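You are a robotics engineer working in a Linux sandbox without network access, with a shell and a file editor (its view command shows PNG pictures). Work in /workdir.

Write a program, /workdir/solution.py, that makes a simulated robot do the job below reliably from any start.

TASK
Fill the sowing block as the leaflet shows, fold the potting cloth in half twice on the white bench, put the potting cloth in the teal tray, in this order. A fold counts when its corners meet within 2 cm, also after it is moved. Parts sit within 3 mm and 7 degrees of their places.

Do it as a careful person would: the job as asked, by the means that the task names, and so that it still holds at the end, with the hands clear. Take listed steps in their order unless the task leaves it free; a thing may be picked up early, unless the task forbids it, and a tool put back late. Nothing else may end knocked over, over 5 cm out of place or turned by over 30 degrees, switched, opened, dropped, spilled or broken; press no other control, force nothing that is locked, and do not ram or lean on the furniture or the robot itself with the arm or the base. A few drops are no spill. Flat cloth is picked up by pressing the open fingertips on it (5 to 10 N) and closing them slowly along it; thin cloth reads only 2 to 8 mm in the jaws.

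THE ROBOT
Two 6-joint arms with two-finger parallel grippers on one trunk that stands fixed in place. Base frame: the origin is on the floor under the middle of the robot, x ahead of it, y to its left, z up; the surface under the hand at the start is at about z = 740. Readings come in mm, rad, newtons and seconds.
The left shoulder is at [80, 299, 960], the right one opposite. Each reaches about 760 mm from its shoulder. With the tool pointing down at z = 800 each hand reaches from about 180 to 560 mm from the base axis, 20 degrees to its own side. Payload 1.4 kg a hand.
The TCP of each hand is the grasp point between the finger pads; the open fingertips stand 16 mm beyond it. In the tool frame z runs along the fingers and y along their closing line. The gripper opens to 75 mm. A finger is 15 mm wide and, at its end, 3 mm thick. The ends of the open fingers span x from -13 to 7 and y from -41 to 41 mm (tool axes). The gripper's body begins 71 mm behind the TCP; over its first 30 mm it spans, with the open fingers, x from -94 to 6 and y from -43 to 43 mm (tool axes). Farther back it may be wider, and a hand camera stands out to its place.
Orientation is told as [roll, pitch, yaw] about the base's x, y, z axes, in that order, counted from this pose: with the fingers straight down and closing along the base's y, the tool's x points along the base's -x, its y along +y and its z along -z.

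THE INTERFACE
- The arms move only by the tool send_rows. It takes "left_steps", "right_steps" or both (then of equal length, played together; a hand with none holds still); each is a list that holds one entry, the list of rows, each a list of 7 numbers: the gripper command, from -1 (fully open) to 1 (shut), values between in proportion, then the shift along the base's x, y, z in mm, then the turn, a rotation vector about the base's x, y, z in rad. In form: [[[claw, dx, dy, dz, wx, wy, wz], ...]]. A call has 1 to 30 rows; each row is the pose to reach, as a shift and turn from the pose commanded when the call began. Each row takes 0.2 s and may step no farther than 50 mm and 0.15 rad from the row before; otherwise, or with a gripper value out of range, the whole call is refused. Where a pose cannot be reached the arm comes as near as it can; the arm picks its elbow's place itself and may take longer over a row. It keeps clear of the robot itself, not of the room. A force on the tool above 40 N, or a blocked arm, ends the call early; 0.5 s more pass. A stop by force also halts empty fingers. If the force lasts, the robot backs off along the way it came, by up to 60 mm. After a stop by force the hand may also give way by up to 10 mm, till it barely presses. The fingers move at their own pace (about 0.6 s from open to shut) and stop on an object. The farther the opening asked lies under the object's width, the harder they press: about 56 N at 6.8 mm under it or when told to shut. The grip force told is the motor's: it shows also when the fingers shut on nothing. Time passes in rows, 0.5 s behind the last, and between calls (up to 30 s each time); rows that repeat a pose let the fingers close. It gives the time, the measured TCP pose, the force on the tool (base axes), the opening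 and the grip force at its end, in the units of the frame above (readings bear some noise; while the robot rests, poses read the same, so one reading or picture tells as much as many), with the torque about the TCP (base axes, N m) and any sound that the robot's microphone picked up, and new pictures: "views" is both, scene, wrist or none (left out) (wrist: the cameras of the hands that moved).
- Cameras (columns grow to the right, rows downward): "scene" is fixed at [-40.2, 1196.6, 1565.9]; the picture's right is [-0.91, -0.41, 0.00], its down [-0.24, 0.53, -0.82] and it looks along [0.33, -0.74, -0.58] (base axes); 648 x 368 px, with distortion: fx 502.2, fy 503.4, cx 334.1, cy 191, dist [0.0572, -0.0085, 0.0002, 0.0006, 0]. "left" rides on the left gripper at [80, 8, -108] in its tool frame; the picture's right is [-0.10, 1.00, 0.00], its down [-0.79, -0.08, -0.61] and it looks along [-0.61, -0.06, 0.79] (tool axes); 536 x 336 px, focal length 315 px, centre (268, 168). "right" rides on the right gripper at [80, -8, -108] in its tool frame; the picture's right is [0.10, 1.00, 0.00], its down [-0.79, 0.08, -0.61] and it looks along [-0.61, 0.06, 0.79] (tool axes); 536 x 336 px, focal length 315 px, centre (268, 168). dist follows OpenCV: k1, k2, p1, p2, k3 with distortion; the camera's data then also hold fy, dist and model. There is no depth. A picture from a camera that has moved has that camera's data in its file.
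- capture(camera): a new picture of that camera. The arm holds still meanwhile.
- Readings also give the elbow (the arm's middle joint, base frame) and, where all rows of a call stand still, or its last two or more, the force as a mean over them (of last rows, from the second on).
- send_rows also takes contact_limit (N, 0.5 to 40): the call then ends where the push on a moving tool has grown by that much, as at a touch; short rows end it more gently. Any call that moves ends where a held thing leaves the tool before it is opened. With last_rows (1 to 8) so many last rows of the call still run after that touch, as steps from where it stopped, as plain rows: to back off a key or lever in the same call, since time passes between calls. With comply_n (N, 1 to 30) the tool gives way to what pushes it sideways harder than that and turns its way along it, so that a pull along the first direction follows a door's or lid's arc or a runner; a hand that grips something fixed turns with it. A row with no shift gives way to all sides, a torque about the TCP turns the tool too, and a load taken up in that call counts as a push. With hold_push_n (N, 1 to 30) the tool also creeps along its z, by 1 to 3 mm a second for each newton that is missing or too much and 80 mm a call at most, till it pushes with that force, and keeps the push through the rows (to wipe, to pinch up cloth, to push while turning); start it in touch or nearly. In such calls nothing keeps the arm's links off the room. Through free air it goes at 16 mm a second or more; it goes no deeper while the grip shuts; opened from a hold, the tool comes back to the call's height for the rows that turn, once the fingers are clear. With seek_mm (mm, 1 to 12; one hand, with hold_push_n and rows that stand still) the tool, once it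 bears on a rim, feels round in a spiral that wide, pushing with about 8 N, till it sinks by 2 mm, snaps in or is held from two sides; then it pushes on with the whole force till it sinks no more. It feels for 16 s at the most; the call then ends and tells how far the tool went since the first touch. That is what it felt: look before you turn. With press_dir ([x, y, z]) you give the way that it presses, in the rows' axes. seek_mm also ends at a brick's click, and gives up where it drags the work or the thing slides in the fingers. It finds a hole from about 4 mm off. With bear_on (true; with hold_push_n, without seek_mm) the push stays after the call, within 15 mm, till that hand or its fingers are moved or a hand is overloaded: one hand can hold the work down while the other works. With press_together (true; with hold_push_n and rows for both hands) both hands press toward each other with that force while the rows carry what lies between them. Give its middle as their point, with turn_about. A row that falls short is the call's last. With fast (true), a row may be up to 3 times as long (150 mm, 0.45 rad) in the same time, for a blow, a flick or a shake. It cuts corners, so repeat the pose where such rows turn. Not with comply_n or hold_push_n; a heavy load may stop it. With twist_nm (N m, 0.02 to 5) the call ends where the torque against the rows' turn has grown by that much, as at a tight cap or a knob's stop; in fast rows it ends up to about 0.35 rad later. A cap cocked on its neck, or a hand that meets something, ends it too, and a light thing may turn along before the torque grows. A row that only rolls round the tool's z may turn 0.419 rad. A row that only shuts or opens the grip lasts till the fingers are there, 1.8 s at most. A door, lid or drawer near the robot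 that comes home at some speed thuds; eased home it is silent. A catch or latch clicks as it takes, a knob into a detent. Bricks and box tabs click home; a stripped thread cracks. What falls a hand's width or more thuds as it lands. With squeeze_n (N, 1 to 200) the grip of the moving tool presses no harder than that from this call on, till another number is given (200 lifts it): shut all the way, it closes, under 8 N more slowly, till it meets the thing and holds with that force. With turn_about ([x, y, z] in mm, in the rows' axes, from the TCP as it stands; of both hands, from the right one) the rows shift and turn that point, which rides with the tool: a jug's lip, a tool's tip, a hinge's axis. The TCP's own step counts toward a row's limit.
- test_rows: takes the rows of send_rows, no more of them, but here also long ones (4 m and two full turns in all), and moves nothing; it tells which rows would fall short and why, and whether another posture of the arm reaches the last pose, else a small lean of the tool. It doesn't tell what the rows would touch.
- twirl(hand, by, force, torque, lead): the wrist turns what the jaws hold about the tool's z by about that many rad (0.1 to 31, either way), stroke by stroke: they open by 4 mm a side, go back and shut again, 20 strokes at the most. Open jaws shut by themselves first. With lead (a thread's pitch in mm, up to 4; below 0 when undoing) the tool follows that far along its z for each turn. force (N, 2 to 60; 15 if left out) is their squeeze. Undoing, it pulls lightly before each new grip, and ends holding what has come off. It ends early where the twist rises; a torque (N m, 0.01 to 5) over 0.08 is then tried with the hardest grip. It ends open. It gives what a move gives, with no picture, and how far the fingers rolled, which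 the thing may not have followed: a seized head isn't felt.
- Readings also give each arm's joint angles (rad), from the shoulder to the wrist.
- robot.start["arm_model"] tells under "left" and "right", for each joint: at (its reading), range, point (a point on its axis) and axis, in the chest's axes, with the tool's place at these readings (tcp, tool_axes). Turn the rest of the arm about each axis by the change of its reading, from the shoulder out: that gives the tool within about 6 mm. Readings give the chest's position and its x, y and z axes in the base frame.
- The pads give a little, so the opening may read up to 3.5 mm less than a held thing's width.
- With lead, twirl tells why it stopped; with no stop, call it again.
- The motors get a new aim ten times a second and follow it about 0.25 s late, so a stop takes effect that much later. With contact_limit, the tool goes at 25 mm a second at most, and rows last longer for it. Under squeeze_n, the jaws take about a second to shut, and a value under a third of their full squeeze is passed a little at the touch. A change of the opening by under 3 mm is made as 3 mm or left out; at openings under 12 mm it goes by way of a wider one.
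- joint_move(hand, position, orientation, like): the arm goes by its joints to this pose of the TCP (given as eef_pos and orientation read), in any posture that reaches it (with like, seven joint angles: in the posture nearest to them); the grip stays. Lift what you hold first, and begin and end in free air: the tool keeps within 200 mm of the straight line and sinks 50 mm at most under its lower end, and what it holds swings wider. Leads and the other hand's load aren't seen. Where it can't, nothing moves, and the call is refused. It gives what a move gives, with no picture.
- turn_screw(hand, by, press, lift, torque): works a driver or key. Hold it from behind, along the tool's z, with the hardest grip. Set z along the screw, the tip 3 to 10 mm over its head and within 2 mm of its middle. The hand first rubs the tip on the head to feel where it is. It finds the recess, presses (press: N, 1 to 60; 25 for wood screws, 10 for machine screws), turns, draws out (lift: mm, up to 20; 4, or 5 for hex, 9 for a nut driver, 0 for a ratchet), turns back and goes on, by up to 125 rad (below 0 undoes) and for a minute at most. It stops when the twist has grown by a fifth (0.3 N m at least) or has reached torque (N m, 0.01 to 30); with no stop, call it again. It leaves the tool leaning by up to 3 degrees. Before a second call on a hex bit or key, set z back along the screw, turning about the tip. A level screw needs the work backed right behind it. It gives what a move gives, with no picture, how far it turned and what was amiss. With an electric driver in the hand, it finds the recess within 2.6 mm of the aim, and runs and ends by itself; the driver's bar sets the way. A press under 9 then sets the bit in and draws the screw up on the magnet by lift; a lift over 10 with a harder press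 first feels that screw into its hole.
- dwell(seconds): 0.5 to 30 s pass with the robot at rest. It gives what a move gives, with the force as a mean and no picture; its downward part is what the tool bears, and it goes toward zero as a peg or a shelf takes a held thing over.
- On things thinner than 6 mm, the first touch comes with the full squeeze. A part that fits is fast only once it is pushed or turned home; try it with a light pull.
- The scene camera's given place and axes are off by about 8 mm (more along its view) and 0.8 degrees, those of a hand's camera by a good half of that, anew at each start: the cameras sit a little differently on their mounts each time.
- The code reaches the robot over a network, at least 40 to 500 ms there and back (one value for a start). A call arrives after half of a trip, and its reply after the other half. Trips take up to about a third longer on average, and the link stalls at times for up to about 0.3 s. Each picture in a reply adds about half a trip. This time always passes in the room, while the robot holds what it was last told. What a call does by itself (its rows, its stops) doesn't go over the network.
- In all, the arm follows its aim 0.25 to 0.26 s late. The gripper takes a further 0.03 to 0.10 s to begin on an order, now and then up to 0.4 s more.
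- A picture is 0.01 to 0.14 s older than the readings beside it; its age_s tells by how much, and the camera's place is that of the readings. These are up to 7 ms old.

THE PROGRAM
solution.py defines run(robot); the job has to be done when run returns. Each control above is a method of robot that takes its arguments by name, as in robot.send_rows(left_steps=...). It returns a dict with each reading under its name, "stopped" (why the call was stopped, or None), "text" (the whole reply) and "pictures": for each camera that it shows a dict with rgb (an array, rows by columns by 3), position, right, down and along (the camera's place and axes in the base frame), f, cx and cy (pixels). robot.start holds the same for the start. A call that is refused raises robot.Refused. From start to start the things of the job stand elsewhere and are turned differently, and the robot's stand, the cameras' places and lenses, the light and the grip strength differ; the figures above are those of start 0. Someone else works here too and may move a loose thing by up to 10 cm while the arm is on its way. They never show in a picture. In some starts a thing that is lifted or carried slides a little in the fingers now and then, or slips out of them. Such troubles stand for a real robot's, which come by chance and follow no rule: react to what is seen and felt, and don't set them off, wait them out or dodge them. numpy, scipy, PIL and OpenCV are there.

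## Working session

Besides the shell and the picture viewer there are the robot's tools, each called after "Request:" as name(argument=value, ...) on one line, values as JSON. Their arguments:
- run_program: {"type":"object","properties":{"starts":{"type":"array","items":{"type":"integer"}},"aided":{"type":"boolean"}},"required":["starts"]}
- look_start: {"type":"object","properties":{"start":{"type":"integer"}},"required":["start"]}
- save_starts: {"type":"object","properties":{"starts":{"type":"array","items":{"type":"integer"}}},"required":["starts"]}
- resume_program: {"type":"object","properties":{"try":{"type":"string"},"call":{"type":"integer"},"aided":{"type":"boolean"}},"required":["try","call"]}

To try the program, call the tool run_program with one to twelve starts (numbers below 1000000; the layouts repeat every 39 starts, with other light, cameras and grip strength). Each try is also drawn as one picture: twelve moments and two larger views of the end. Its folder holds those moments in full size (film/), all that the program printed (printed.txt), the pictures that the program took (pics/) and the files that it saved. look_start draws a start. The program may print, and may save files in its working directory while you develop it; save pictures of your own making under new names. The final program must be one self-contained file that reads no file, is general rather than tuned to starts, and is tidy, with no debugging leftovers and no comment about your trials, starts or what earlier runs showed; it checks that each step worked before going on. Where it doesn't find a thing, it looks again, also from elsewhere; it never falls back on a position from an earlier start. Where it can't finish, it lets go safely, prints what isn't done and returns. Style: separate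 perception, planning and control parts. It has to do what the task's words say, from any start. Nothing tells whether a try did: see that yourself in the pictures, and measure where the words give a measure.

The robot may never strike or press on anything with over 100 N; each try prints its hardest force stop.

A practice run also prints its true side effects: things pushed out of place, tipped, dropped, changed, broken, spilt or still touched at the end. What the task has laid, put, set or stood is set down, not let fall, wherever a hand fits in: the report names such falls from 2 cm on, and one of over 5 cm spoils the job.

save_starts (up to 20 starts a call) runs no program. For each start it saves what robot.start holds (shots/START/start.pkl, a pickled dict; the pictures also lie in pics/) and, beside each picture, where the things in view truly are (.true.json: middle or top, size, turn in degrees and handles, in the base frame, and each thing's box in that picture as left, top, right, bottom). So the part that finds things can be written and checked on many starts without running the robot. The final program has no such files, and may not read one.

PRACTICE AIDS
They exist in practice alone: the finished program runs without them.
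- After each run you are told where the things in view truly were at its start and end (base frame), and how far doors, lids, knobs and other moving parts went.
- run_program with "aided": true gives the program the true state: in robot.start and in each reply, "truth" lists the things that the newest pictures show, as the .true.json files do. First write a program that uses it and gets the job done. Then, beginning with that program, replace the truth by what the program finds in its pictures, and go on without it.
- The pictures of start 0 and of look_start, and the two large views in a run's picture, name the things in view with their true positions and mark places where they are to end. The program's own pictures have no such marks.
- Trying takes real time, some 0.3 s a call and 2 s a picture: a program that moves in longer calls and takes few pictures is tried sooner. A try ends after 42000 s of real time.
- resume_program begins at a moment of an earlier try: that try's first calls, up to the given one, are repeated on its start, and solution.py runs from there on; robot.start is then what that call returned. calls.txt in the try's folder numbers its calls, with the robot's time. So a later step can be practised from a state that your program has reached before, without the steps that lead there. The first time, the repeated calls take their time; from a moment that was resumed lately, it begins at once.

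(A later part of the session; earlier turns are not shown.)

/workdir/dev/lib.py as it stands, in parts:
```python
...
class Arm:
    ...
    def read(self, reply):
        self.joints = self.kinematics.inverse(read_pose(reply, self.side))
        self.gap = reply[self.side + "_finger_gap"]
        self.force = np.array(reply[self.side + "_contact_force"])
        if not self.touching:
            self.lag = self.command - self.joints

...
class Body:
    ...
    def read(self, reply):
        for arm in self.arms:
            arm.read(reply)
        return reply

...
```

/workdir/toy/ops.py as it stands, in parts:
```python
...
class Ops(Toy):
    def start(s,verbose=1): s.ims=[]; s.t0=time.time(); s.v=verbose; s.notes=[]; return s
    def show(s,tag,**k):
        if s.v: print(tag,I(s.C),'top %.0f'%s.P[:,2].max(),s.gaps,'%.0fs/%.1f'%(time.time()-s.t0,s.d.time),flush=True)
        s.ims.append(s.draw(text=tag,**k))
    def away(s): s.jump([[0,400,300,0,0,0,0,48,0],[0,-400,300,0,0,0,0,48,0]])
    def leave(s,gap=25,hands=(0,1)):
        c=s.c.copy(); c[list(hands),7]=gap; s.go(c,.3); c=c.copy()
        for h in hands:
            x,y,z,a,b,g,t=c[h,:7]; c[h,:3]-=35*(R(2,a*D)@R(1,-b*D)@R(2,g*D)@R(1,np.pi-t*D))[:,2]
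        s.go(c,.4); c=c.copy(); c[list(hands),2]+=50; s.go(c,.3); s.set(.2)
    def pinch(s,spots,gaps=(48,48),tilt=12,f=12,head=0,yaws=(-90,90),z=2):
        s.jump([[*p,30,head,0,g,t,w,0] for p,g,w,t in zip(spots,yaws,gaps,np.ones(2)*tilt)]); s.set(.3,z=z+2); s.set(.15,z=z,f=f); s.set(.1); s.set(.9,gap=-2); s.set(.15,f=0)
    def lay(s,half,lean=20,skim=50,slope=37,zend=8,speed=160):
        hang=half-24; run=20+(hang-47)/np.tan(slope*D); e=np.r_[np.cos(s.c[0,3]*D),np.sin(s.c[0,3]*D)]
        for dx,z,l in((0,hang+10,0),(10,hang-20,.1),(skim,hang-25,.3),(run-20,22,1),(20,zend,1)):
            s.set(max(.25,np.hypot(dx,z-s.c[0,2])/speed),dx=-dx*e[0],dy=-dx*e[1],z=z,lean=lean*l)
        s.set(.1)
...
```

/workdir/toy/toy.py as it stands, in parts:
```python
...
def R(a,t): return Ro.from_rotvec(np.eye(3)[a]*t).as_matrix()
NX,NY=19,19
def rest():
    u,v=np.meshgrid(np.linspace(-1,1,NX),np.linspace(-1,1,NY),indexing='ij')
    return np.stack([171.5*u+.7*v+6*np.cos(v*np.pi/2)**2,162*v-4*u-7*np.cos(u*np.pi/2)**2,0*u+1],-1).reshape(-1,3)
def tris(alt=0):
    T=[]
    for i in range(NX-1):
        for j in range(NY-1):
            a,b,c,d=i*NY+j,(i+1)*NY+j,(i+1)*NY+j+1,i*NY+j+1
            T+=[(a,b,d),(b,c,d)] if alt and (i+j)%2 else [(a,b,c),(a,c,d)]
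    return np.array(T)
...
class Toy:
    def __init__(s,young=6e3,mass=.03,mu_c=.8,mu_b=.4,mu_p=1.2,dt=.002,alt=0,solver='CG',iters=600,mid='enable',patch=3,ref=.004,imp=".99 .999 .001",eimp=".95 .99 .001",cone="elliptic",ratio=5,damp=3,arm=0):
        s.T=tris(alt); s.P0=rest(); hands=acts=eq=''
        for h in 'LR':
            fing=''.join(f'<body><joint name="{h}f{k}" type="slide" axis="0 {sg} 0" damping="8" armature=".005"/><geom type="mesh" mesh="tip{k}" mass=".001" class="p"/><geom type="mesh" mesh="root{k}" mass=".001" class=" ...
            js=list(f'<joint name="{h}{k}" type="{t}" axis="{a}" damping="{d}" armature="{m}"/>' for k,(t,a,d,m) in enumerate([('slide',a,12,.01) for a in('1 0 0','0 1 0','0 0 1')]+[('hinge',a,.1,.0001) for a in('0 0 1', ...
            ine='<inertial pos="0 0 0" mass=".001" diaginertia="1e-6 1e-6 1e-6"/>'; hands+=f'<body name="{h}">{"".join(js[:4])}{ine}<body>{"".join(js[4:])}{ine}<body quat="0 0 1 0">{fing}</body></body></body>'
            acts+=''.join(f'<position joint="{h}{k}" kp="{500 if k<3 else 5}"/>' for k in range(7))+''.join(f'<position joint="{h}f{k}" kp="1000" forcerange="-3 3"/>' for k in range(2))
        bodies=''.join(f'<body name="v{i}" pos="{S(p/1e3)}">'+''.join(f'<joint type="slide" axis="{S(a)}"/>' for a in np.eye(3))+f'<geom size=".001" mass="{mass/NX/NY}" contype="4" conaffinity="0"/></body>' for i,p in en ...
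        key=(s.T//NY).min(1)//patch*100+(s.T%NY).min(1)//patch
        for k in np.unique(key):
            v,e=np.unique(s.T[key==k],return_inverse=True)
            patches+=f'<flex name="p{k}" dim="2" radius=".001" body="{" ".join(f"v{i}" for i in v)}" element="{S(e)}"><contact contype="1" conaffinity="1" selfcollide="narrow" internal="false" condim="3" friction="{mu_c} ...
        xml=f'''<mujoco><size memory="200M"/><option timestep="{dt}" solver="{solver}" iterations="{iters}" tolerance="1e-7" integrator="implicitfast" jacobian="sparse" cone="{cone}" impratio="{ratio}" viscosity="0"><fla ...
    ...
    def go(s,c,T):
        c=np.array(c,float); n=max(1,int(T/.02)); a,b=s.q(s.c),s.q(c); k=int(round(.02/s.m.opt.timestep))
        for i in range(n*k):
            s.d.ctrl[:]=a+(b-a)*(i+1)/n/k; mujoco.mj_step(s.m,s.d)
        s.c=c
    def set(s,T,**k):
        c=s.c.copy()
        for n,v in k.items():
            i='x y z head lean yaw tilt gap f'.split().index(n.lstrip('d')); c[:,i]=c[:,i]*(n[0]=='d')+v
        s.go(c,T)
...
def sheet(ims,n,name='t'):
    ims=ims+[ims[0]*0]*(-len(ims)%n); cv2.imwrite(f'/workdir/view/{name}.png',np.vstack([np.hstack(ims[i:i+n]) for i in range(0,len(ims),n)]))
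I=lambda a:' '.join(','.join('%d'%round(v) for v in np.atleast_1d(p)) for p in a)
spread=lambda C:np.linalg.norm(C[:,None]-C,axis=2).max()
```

View /workdir/view/a.png

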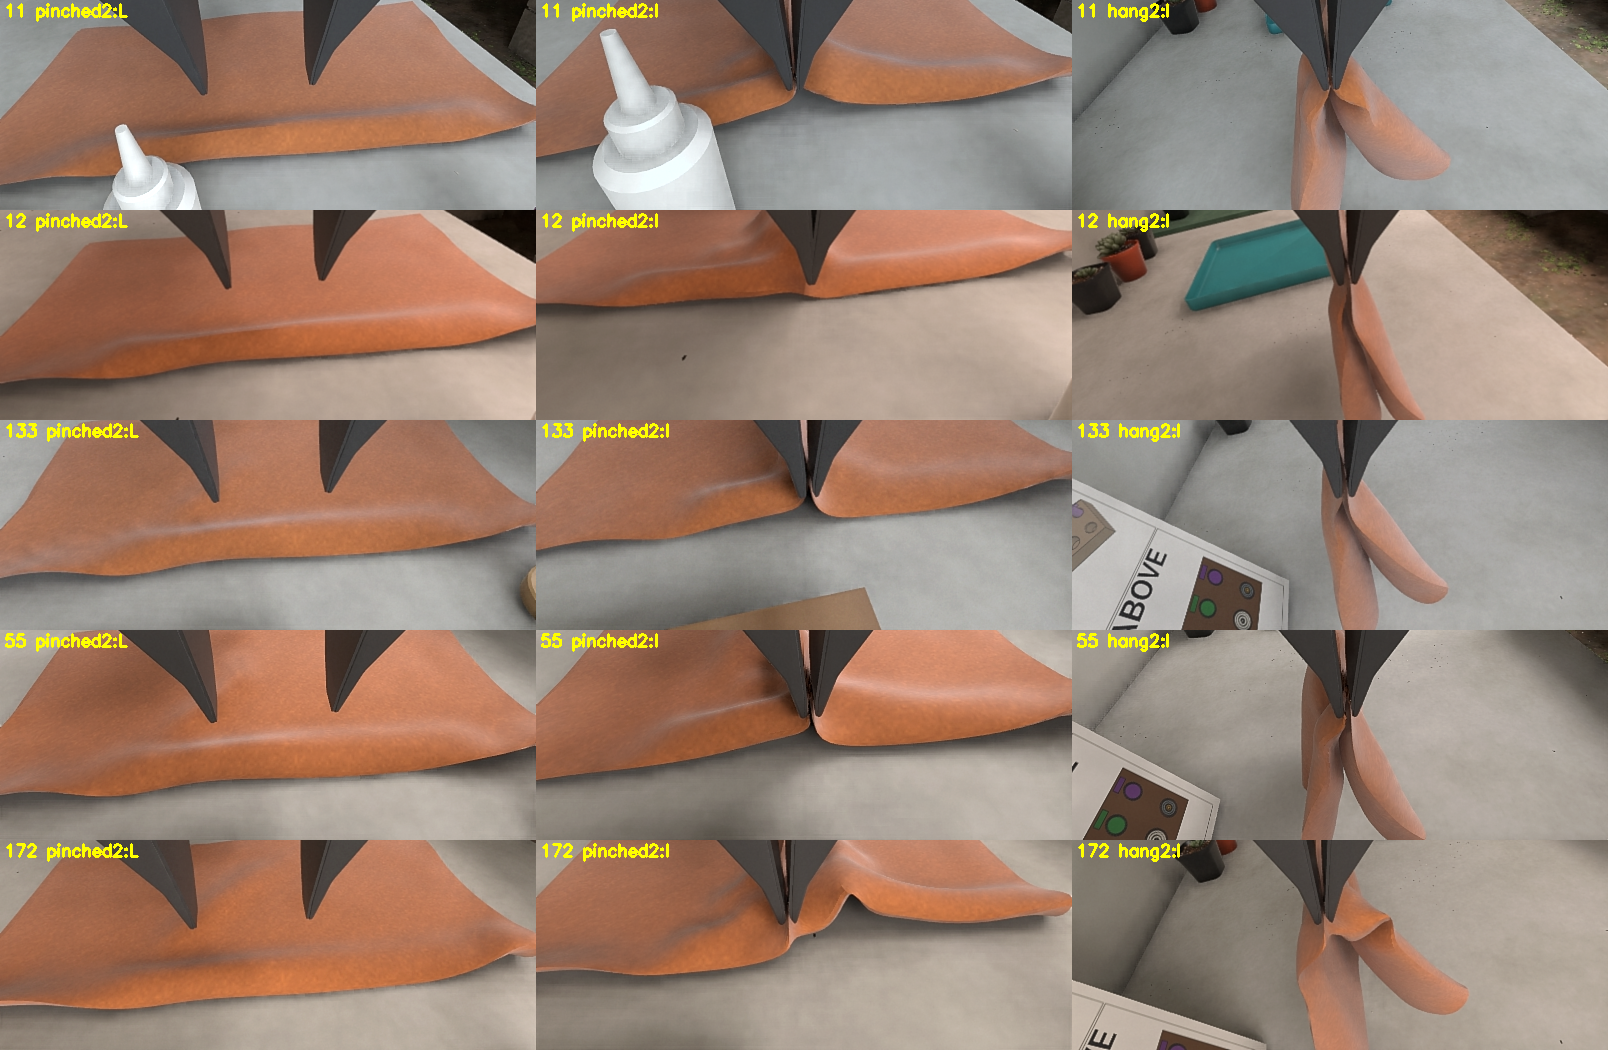

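```bash
cd /workdir/toy && python - <<'E'
s=open('toy.py').read()
a=s.index('def rest():'); b=s.index('def tris')
s=s[:a]+'''def rest():
    from scipy.interpolate import CubicSpline as C
    u,v=np.meshgrid(np.linspace(-1,1,NX),np.linspace(-1,1,NY),indexing='ij'); k=[-1,-.45,0,.45,1]; f=lambda y,t:C(k,y,bc_type='natural')(t)
    x=(1+u)/2*f([171,171.5,177,173,172],v)+(1-u)/2*f([-172,-165,-165,-162,-170.5],v); y=(1+v)/2*f([164,155,154,151,157],u)+(1-v)/2*f([-160,-163,-169,-167,-167],u)
    return np.stack([x,y,0*u+1],-1).reshape(-1,3)
'''+s[b:]
s=s.replace('mu_c=.8,mu_b=.4','mu_c=.7,mu_b=.25').replace('damp=3','damp=10').replace('eimp=".95 .99 .001"','eimp=".9 .9 .001"')
open('toy.py','w').write(s)
E
cat > b1.py <<'E'
from ops import *
def rel(y,head=0):
    C=y.C@R(2,head*D); return '%d: %s'%(spread(C),I((C-C.mean(0))[:,:2]))
def book(y,g=90,w=14,lean=45,way=1,tilt=12,tilt2=None,short=0,mid=-6,lay=True,first=False):
    y.pinch([[2,mid+g],[2,mid-g]],tilt=tilt); y.set(.9,z=200); y.set(.3); y.show('hang1',az=60,el=15)
    if first: y.lay(171); y.show('strip',az=60); y.set(.9,z=200,lean=0); y.set(.3)
    x0=y.c[0,0]
    for p in np.linspace(0,1,13)[1:]:
        c=y.c.copy(); f=p*np.pi/2; c[:,0]=x0; c[:,1]=mid+np.array([1,-1])*((g-short*p)*np.cos(f)+w/2*np.sin(f)); c[:,3]=way*np.array([90,-90])*p; c[:,4]=-way*lean*p**2; c[:,6]=tilt+((tilt if tilt2 is None else tilt2)-tilt)*p; y.go(c,.13)
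        if abs(p-.5)<.01: y.show('half',az=150,el=40)
    y.set(.4); y.show('closed '+rel(y),az=80,el=10); y.show('closed',az=180,el=10)
    for dy,z in((0,160),(10,128),(50,122),(130,30),(20,10)): y.set(max(.25,np.hypot(dy,z-y.c[0,2])/160),dy=-dy,z=z)
    y.show('laid '+rel(y),az=150); y.leave(); y.away(); y.show('packet '+rel(y),az=130,span=300); y.show('packet',az=-40,span=300)
if __name__=='__main__':
    y=Ops(**eval('dict(%s)'%sys.argv[1])).start(); book(y,**eval('dict(%s)'%sys.argv[2])); sheet(y.ims,8,sys.argv[3])
E
(timeout 560 python b1.py '' 'g=90' b0 2>/dev/null > o1.txt & timeout 560 python b1.py '' 'g=120' b1 2>/dev/null >o2.txt; wait); cat o1.txt o2.txt | cut -c1-150; cat > cat.py <<'E'
import cv2,sys,numpy as np
cv2.imwrite('/workdir/view/a.png',cv2.resize(np.vstack([cv2.imread(f'/workdir/view/{n}.png')[:,:2100] for n in sys.argv[1:]]),None,fx=.8,fy=.8,interpolation=cv2.INTER_AREA))
E
python cat.py b0 b1
```

```text
hang1 -59,-21,1 -25,-131,38 -18,-156,43 36,-6,1 top 210 [-2.   4.7] 13s/2.8
half -64,-18,1 -60,-100,40 -66,-118,45 49,-29,1 top 211 [-2.   3.7] 18s/3.5
closed 162: -19,35 -24,-11 -58,-30 101,6 -61,2,1 -65,-44,5 -100,-63,1 59,-27,1 top 103 [-2. -2.] 23s/4.6
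closed -61,2,1 -65,-44,5 -100,-63,1 59,-27,1 top 103 [-2. -2.] 23s/4.6
laid 163: -19,35 -23,-10 -59,-31 101,6 -60,1,1 -65,-44,4 -100,-65,1 60,-28,1 top 101 [-2. -2.] 31s/6.6
packet 164: -19,35 -23,-10 -59,-31 101,6 -60,1,1 -64,-44,4 -100,-65,1 60,-28,1 top 101 [48. 48.] 35s/7.8
packet -60,1,1 -64,-44,4 -100,-65,1 60,-28,1 top 101 [48. 48.] 35s/7.8
hang1 -17,164,45 -11,-160,45 12,-167,49 20,157,50 top 217 [2.4 2.4] 12s/2.8
half -41,129,52 -50,-139,56 -8,-159,56 -11,148,56 top 217 [2.4 2.5] 16s/3.5
closed 67: -17,-15 1,-8 18,-20 -2,43 -71,-17,58 -53,-11,50 -36,-22,47 -56,40,60 top 214 [2.3 2.3] 23s/4.6
closed -71,-17,58 -53,-11,50 -36,-22,47 -56,40,60 top 214 [2.3 2.3] 23s/4.6
laid 55: 8,-1 -5,-11 16,-15 -19,28 -30,-98,1 -43,-108,2 -23,-112,1 -57,-69,3 top 72 [2.1 2.2] 39s/6.6
packet 44: 6,3 -5,-11 16,-11 -16,19 -40,-81,1 -51,-95,2 -30,-95,1 -62,-65,8 top 74 [48. 48.] 48s/7.8
packet -40,-81,1 -51,-95,2 -30,-95,1 -62,-65,8 top 74 [48. 48.] 48s/7.8
```

View /workdir/view/a.png

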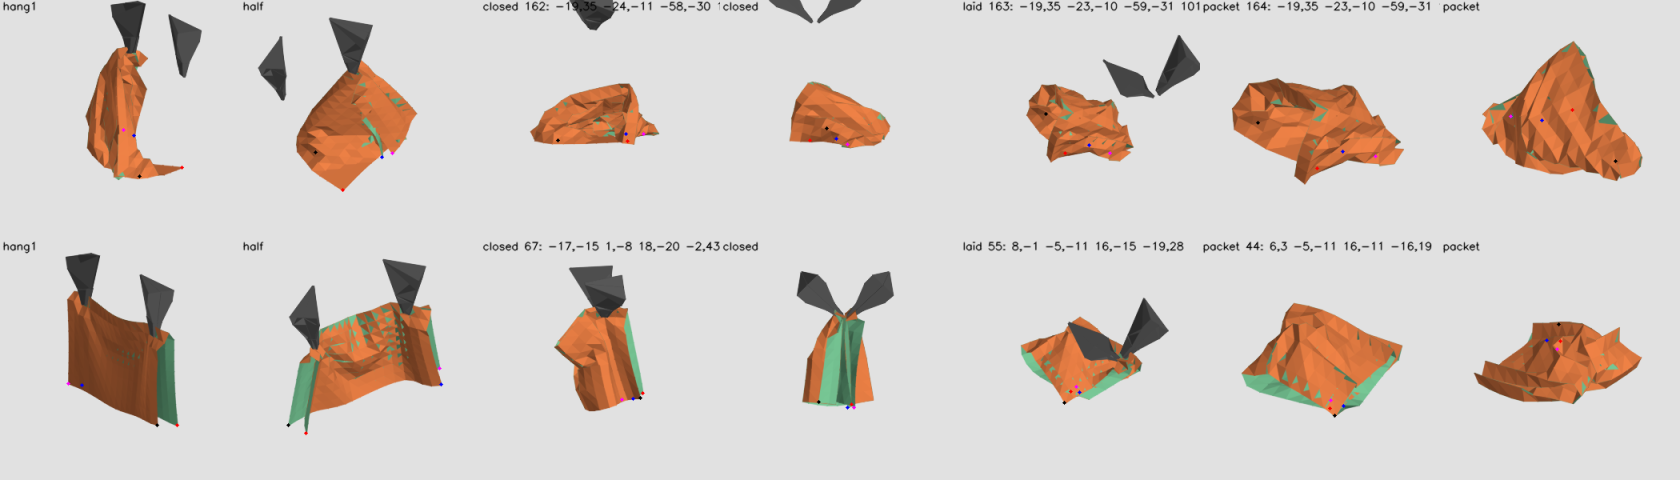

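```bash
cd /workdir && cat src/60_control.py; sed -n '/^def arm_balls/,/^class /p' src/40_plan.py | head -70; cat dev/fake.py
```

```text
# ======================================================================================================
# Control
# ======================================================================================================

class Arm:
    """One arm's readings and commands. The command leads the wanted joints by the lag that friction causes.

    The load is a list of hulls in the tool frame.
    """

    FRICTION = np.array([1.5, 4.0, 2.0, 0.7, 1.0, 1.2]) / 1000
    STIFFNESS = np.array([80.0, 80.0, 80.0, 12.0, 12.0, 12.0]) * 1000

    def __init__(self, start, side):
        self.side, self.rig = side, Rig(start, side)
        self.kinematics = self.rig.kinematics
        self.touching = True
        self.read(start)
        self.take_stock()
        self.opening, self.load = self.gap, []

    def read(self, reply):
        self.joints = self.kinematics.inverse(read_pose(reply, self.side))
        self.gap = reply[self.side + "_finger_gap"]
        self.force = np.array(reply[self.side + "_contact_force"])
        if not self.touching:
            self.lag = self.command - self.joints

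    def take_stock(self):
        """Go on from where the arm stands, as the robot does after a call that ended early."""
        self.command, self.lag, self.drift = self.joints, np.zeros(6), np.zeros(6)

    @property
    def pose(self):
        return self.rig.tool(self.joints)

    @property
    def balls(self):
        return arm_balls(self.kinematics, self.joints)

    @property
    def wanted(self):
        return self.command - self.lag

    @property
    def goal(self):
        return self.rig.tool(self.wanted)

    def bearing(self, joints, force):
        """How far the soft joints must be led past their values for the fingertips to press down with a force."""
        def height(values):
            return apply(self.kinematics.forward(values), Hand.TIP * UP)[..., 2]

        return force * (height(joints)[..., None] - height(joints[..., None, :] + 1e-4 * np.eye(6))) / 1e-4 / self.STIFFNESS

    def rows(self, commands, gaps):
        origin = self.kinematics.forward(self.command)
        return [[float(np.clip(1 - 2 * gap / Hand.OPEN, -1, 1)), *map(float, twist_between(origin, pose))]
                for pose, gap in zip(self.kinematics.forward(commands), gaps)]


class Body:
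    """Moves the arms and takes their pictures."""

    def __init__(self, robot):
        self.robot = robot
        self.left, self.right = self.arms = Arm(robot.start, "left"), Arm(robot.start, "right")

    def other(self, arm):
        return self.right if arm is self.left else self.left

    def read(self, reply):
        for arm in self.arms:
            arm.read(reply)
        return reply

    def play(self, ways, gaps=None, rest=0, touching=False, **options):
        """Lead arms through wanted joint values while their fingers go evenly to new gaps.

        Tells whether all rows ran. In free air the lag is measured anew at the end.
        """
        count = max(len(way) for way in ways.values())
        tracks = {}
        for arm, way in ways.items():
            way = np.r_[way, np.repeat(way[-1:], count + rest - len(way), 0)]
            ahead = way[np.minimum(np.arange(len(way)) + 1, len(way) - 1)] - np.r_[[arm.wanted], way[:-1]]
            lags = []
            for step in ahead:
                drift = np.where(np.abs(step) > 0.0004, np.sign(step), arm.drift)
                arm.lag, arm.drift = arm.lag + arm.FRICTION * (drift - arm.drift), drift
                lags.append(arm.lag)
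            gap = (gaps or {}).get(arm, arm.opening)
            tracks[arm] = way + lags, np.interp(np.arange(1, len(way) + 1), [0, count], [arm.opening, gap])
        for first in range(0, count + rest, 30):
            part = {arm: (commands[first:first + 30], widths[first:first + 30]) for arm, (commands, widths) in tracks.items()}
            steps = {arm.side + "_steps": [arm.rows(*part[arm])] for arm in part}
            reply = self.robot.send_rows(views="none", **steps, **options)
            for arm, (commands, widths) in part.items():
                arm.command, arm.opening, arm.touching = commands[-1], widths[-1], touching
            self.read(reply)
            if reply["stopped"] or "out of reach" in reply["text"]:
                for arm in part:
                    arm.take_stock()
                return False
        return True

    def allows(self, arm, poses):
        """Whether the robot finds these tool poses within its reach and clear of itself."""
        rows = arm.rows(arm.rig.joints_for(poses), [arm.opening] * len(poses))
        return "short" not in self.robot.test_rows(**{arm.side + "_steps": [rows]})["text"]

    def follow_all(self, courses, step=30.0, gaps=None, **options):
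        """Move tools in straight lines through equally many poses each, in step with each other."""
        stops = np.array([[arm.goal, *poses] for arm, poses in courses.items()])
        lines = np.concatenate([poses_between(stops[:, k], stops[:, k + 1], step) for k in range(stops.shape[1] - 1)])
        return self.play({arm: arm.rig.joints_for(lines[:, k]) for k, arm in enumerate(courses)}, gaps, **options)

    def follow(self, arm, poses, step=30.0, **options):
        return self.follow_all({arm: poses}, step, **options)

    def travel(self, arm, joints, gap=None):
        """Go from one raised posture to another."""
        if np.abs(joints - arm.wanted).max() < 0.02 and gap in (None, arm.opening):
            return True
        way = high_way(arm.kinematics, arm.wanted, joints, arm.load, self.other(arm).balls)
        return self.play({arm: way}, None if gap is None else {arm: gap}, rest=1)

    def settle(self, arm, pose, point, across=0.6, upright=2.0, tries=6):
        """Correct the arm till a point that rides with the tool is where the pose puts it; tells whether it is.

        Small level misses are left to the wrist, whose friction throws the tool off least.
        """
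        for _ in range(tries):
            miss = apply(arm.pose, point) - apply(pose, point)
            say('   settle',miss,twist_between(pose,arm.pose)[3:]/DEG)  # DEV
            if np.hypot(*miss[:2]) < across and abs(miss[2]) < upright:
                return True
            steps = np.eye(6)[3:5] * 0.001
            slopes = (apply(arm.rig.tool(arm.joints + steps), point) - apply(arm.pose, point)).T
            turns = np.linalg.solve(slopes[:2], -0.85 * miss[:2])
            if abs(miss[2] + slopes[2] @ turns) < upright and np.abs(turns).max() < 25:
                self.play({arm: (arm.wanted + turns @ steps)[None]}, rest=1)
            else:
                self.follow(arm, [nudged(arm.pose, 0.8 * twist_between(arm.pose, pose))], 3.0, rest=1)
        return False

    def grip(self, arm, gap, force=200):
        """Open or shut the fingers, and tell the gap that they reach."""
        self.play({arm: arm.wanted[None]}, {arm: gap}, rest=1, touching=True, squeeze_n=force)
        return arm.gap

    def look(self, arm):
        """A picture taken at rest."""
        for _ in range(3):
            before = arm.pose
            self.read(self.robot.dwell(seconds=0.5))
            if np.abs(twist_between(before, arm.pose) * [1, 1, 1, 150, 150, 150]).max() < 1.0:
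                break
        other = [centre + radius * grid_of(*[[-1, 1]] * 3) for centre, radius in zip(*self.other(arm).balls)]
        return View(self.robot.capture(camera=arm.side)["pictures"][arm.side], arm.rig, arm.joints, arm.gap, arm.load, other)
def arm_balls(kinematics, joints):
    """Centres and radii of balls that cover the forearm, the wrist, the hand and its camera."""
    hand = np.array([[-44, 0, -126, 48], [-79, 30, -85, 22], [-79, -30, -85, 22], [-9, 55, -80, 18], [-9, -55, -80, 18],
                     [90, 0, -122, 22], [45, 0, -122, 10], [-20, 0, -35, 32]])
    chain = kinematics.chain(joints)
    wrist = pose_of(chain[..., 3, :], about(2, joints[..., 0]) @ about(1, joints[..., 1:4].sum(-1)))
    forearm = chain[..., 2:3, :] + np.array([[0], [0.25], [0.5], [0.75], [1]]) * (chain[..., 1:2, :] - chain[..., 2:3, :])
    centres = np.concatenate([apply(kinematics.forward(joints), hand[:, :3]), apply(wrist, [[-55, 0, -10]]), forearm], -2)
    return centres, np.r_[hand[:, 3], 43, 57, 45, 50, 58, 62]


def room_between(one, other):
    """Room between two sets of balls."""
    apart = np.linalg.norm(one[0][..., :, None, :] - other[0][..., None, :, :], axis=-1)
    return (apart - one[1][:, None] - other[1]).min((-1, -2))


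def joint_way(kinematics, start, end, step=40.0):
    """Evenly spaced joint values after start up to end, in steps that one row can take."""
    poses = kinematics.forward(np.linspace(start, end, 13))
    shift = np.linalg.norm(np.diff(poses[:, :3, 3], axis=0), axis=1).max()
    turn = np.linalg.norm(rotvec(poses[1:, :3, :3] @ np.swapaxes(poses[:-1, :3, :3], 1, 2)), axis=1).max()
    return np.linspace(start, end, int(12 * max(shift / step, turn / 0.125)) + 2)[1:]


class Lookouts:
"""dry run of solution.py with a perfect robot and an ideal cloth"""
import sys,os,numpy as np,pickle; sys.path.insert(0,'/workdir'); from common import *
LAY=pickle.load(open('/workdir/dev/layouts.pkl','rb')); os.makedirs('/tmp/fk',exist_ok=True); os.chdir('/tmp/fk')
import solution as S
class Fake:
    Refused=ValueError
    def __init__(s,n):
        s.start=dict(load(n)); s.T=truth(n); s.start['truth']=list(s.T.values()); s.t=0
        s.P={a:S.read_pose(s.start,a) for a in ('left','right')}; s.g={a:75. for a in s.P}; s.k={a:S.Kinematics(s.start,a) for a in s.P}; s.wr=999
    def reply(s):
        r=dict(stopped=None,text='',time_s=s.t,truth=list(s.T.values()),pictures={})
        for a,P in s.P.items(): r.update({a+'_eef_pos':P[:3,3].tolist(),a+'_orientation':Rot.from_matrix(P[:3,:3]@S.about(1,-np.pi)).as_euler('xyz').tolist(),a+'_finger_gap':max(s.g[a],2.),a+'_contact_force':[0,0,0]})
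        return r
    def send_rows(s,**k):
        ways={}
        for a in s.P:
            if a+'_steps' in k:
                rows=np.array(k[a+'_steps'][0]); d=np.diff(np.r_[np.zeros((1,6)),rows[:,1:]],axis=0); R=Rot.from_rotvec(np.r_[np.zeros((1,3)),rows[:,4:]])
                assert np.linalg.norm(d[:,:3],axis=1).max()<=50.01 and (R[1:]*R[:-1].inv()).magnitude().max()<=.1501,('step',a,np.linalg.norm(d[:,:3],axis=1).max(),(R[1:]*R[:-1].inv()).magnitude().max())
                ways[a]=S.nudged(s.P[a],rows[:,1:]); s.P[a]=ways[a][-1]; s.g[a]=(1-rows[-1,0])*37.5; n=len(rows)
        d=S.room_between(*[S.arm_balls(s.k[a],s.k[a].inverse(ways.get(a,s.P[a][None]))) for a in s.P]); s.wr=min(s.wr,d.min()); d.min()<10 and print("CLOSE",S._CLOCK[0],d.argmin(),n,round(d.min()),end=" |")
        s.t+=n*.2+.5; return s.reply()
    def dwell(s,seconds): s.t+=seconds; return s.reply()
    def test_rows(s,**k): return dict(text='fine')
    def capture(s,camera): return dict(pictures={camera:s.start['pictures'][camera]})
if __name__=='__main__':
    tr=lambda o,f:S.Trace(o,f,np.zeros(20)); um=S.Watch.unmoved
    S.Watch.find_cloth=lambda s,o,f:(s.look_over(S.apply(f,o.points),1),tr(o,f))[1]; S.Watch.find_tray=lambda s,v=():None; S.Watch.unmoved=lambda *a:True
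    S.say=lambda *a: print(*a,end=' |') if str(a[0]).strip().startswith(('haul','slide','STOP')[:int(os.environ.get('K',3))]) else None
    for n in map(int,sys.argv[1:]):
        l=LAY[n%39]; C=l['C']; c=C.mean(0); t=l['tray'] or [c[0],c[1]-320,-90]
        def survey(s): s.edge=max(160,l['edge']); s.tray=tr(S.Tray.OUTER,S.frame_at(t[:2],t[2]*S.DEG)); return tr(S.Cloth.OPEN,S.frame_at(c,S.heading(C[0]+C[3]-C[1]-C[2])-np.pi/2))
        S.Watch.survey=survey; S._CLOCK[:]=0,0; r=S.Recorder(Fake(n)); W=S.Workplace(r); W.block=S.pose_of([*l['block'][:2],768],S.about(2,l['block'][2]*S.DEG)); print(n,np.round(t),end=' ')
        try: S.Folding(W).run()
        except S.Failure as e: print('FAIL',e,end='')
        print(round(S._CLOCK[1]))
```

```bash
cd /workdir && cat src/76_watch.py src/28_seecloth.py
```

```text
class Watch:
    """Keeps track of the cloth, the tray and the bench's front edge with the right camera."""

    AREA = grid_of(np.arange(190, 760, 30), np.arange(-620, 200, 30), [BENCH])

    def __init__(self, workplace):
        self.workplace, self.body, self.arm = workplace, workplace.body, workplace.right
        self.edge, self.tray = TRUNK_HALF[0], None

    @property
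    def site(self):
        return Site(self.edge, self.workplace.block, self.tray.frame @ pose_of((BENCH - Cloth.TOP) * UP))

    def chart(self, views, height=Cloth.TOP + 1):
        block = apply(self.workplace.block, Block.hull())
        return Chart([(view, self.workplace.usable(view) * view.free_of([block, *view.other])) for view in views], height)

    def look_over(self, points, count, taken=()):
        workplace, arm = self.workplace, self.arm
        workplace.park(workplace.left)
        postures = workplace.lookouts[arm].covering(points, 0.0, count, [view.joints for view in taken], steep=1.0)
        return [workplace.look_from(arm, joints) for joints in shortest_tour(arm.joints, postures)]

    def search(self, name, find, points, views, needed):
        """Look till enough of an outline is seen: around where it was last, or else all over the bench."""
        for _ in range(4):
            views += self.look_over(points, 3, views)
            trace = find(views)
            say('  search',name,trace and (place_of(trace.frame)/[1,1,DEG],trace.seen,round(trace.misfit,1)))  # DEV
            if trace is not None and trace.seen >= needed:
                return trace
            points = self.AREA if trace is None else trace.points
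        if trace is None or trace.seen < 0.5:
            raise Failure(f"the {name} was not found")
        return trace

    def find_tray(self, views=()):
        def find(views):
            chart = self.chart(views, Tray.RIM)
            return chart.find(chart.teal, Tray.OUTER, self.edge)

        self.tray = self.search("teal tray", find, self.AREA if self.tray is None else self.tray.points, list(views), 0.7)

    def find_cloth(self, outline, frame):
        """The cloth, which is expected in this shape and near this frame."""
        def find(views):
            chart = self.chart(views)
            self.last=chart  # DEV
            return chart.find(chart.cloth, outline, self.edge, None if outline is Cloth.OPEN else heading(frame[:3, 0]))

        return self.search("potting cloth", find, apply(frame, outline.points * 1.15), [], 0.85)

    def survey(self):
        """Find the edge and the tray; gives the open cloth."""
        views = self.look_over(self.AREA, 4)
        views += self.look_over(self.AREA[(self.AREA[:, 0] < 380) & (self.AREA[:, 1] > -400)], 2, views)
        self.edge = self.chart(views).front_edge()
        self.find_tray(views)
        chart = self.chart(views)
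        cloth = chart.find(chart.cloth, Cloth.OPEN, self.edge)
        return self.find_cloth(Cloth.OPEN, frame_at([450, 0], 0) if cloth is None else cloth.frame)

    def unmoved(self, arms, cloth):
        """Whether the hovering hands' cameras show the cloth where it was traced. Raised folds hide what is behind them."""
        chart = self.chart([self.body.look(arm) for arm in arms])
        normals = cloth.outline.normals @ cloth.frame[:3, :3].T
        flat = np.arange(20) // 5 < {Cloth.OPEN: 4, Cloth.STRIP: 2, Cloth.PACKET: 1}[cloth.outline]
        inside, outside = cloth.points - 9 * normals, (cloth.points + 12 * normals)[flat]
        wrong = np.r_[chart.at(chart.bare, inside) > 0.5, chart.at(chart.cloth, outside) > 0.8]
        seen = chart.at(chart.seen, np.r_[inside, outside]) > 0.99
        say('  unmoved',np.flatnonzero(wrong&seen),seen.sum())  # DEV
        return (wrong & seen).sum() < max(3, 0.15 * seen.sum())


# ======================================================================================================
# Perception: the bench from above, the cloth and the tray
# ======================================================================================================

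class Chart:
    """Pictures laid onto a level plane: how much each spot looks like cloth, like the tray and like the bare bench.

    sights are pairs of a view and a mask of its usable pixels. Close and steep rays count most.
    """

    CELL = 2.0
    SPOTS = grid_of(np.arange(120, 860, CELL), np.arange(-720, 360, CELL)).reshape(370, 540, 2)

    def __init__(self, sights, height):
        spots = np.dstack([self.SPOTS, np.full(self.SPOTS.shape[:2], height)])
        total, weight = 0.0, 1e-12
        for view, usable in sights:
            pixels, rays = view.project(spots), view.camera[:3, 3] - spots
            share = (sample(usable, pixels) > 0.99) * (300 / np.linalg.norm(rays, axis=2))**6 * unit(rays)[..., 2]**12
            colours = np.dstack([soft(view.red, 0.05, 0.38), soft(-view.red, 0.1, 0.4),
                                 soft(np.hypot(view.red, view.blue), 0.16, 0.08) * soft(view.light, 0.2, 0.35)])
            total, weight = total + share[..., None] * sample(colours, pixels), weight + share
        self.cloth, self.teal, self.bare = cv2.split((total / weight[..., None]).astype(np.float32))
        self.seen = (weight > 1e-7).astype(np.float32)

    def at(self, layer, points):
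        return sample(layer, ((points[..., :2] - self.SPOTS[0, 0]) / self.CELL)[..., ::-1])

    def largest(self, mask):
        """The places of the mask's largest patch."""
        count, labels, stats, _ = cv2.connectedComponentsWithStats(cv2.morphologyEx(mask.astype(np.uint8), cv2.MORPH_OPEN, np.ones((3, 3))))
        return self.SPOTS[labels == 1 + stats[1:, cv2.CC_STAT_AREA].argmax()] if count > 1 else np.zeros((0, 2))

    def borders(self, layer, points, normals, reach=30):
        """How far out along its normal from each point the layer ends; not a number where that is not seen."""
        steps = np.arange(-reach, reach) + 0.5
        across = np.cross(normals, UP)[:, None, None] * np.array([-4, 0, 4])[:, None, None]
        lines = points[:, None, None] + normals[:, None, None] * steps[:, None] + across
        values, seen = self.at(layer, lines).mean(1), self.at(self.seen, lines).min(1) > 0.99
        first = ((values < 0.5) | ~seen).argmax(1)
        near = np.abs(np.arange(len(steps)) + 0.5 - first[:, None]) < 4
        offsets = first - 4 + (values * near).sum(1) - reach
        return np.where((first >= 4) & (seen | ~near).all(1), offsets, np.nan)

    def fit(self, layer, outline, frame):
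        """Move a level frame till the outline lies on the layer's border."""
        slopes = np.c_[outline.normals[:, :2], np.cross(outline.points, outline.normals)[:, 2] / 100]
        for reach in (50, 40, 30):
            offsets = self.borders(layer, apply(frame, outline.points), outline.normals @ frame[:3, :3].T, reach)
            known = ~np.isnan(offsets)
            step = least_squares(lambda step: np.r_[slopes[known] @ step - offsets[known], step / 20], np.zeros(3), loss="soft_l1", f_scale=2).x
            frame = frame @ pose_of([*step[:2], 0], about(2, step[2] / 100))
        return Trace(outline, frame, offsets - slopes @ step)

    def find(self, layer, outline, edge, yaw=None):
        """The outline fitted to the layer's largest patch on the bench, turned about as given or else as fits best."""
        places = self.largest((layer > 0.7) & (self.SPOTS[..., 0] > edge))
        if len(places) * self.CELL**2 < 6000:
            return None
        middle, _, angle = cv2.minAreaRect(places.astype(np.float32))
        yaws = angle * DEG + np.arange(4) * np.pi / 2
        if yaw is not None:
            yaws = [yaws[np.abs(wrap(yaws - yaw)).argmin()]]
        return min((self.fit(layer, outline, frame_at(middle, turn)) for turn in yaws), key=lambda trace: trace.misfit)

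    def front_edge(self):
        """The x of the bench's front edge, as far as the robot's trunk leaves it in sight."""
        band = np.abs(self.SPOTS[0, :, 1] + 150) < 350
        bare, seen = (layer[:, band].sum(1) for layer in (self.bare, self.seen * (1 - self.teal)))
        gain = np.cumsum(0.35 * seen - bare)[self.SPOTS[:, 0, 0] < 400]
        return max(self.SPOTS[gain.argmax(), 0, 0], TRUNK_HALF[0])


@dataclass
class Trace:
    """An outline where it was seen, with how far the border lies outside each of its stations."""

    outline: Outline
    frame: np.ndarray
    offsets: np.ndarray

    @property
    def seen(self):
        return np.mean(~np.isnan(self.offsets))

    @property
    def misfit(self):
        return np.mean(np.minimum(np.nan_to_num(np.abs(self.offsets), nan=10), 20))

    @property
    def points(self):
        return apply(self.frame, self.outline.points + self.outline.normals * np.nan_to_num(self.offsets)[:, None])
```

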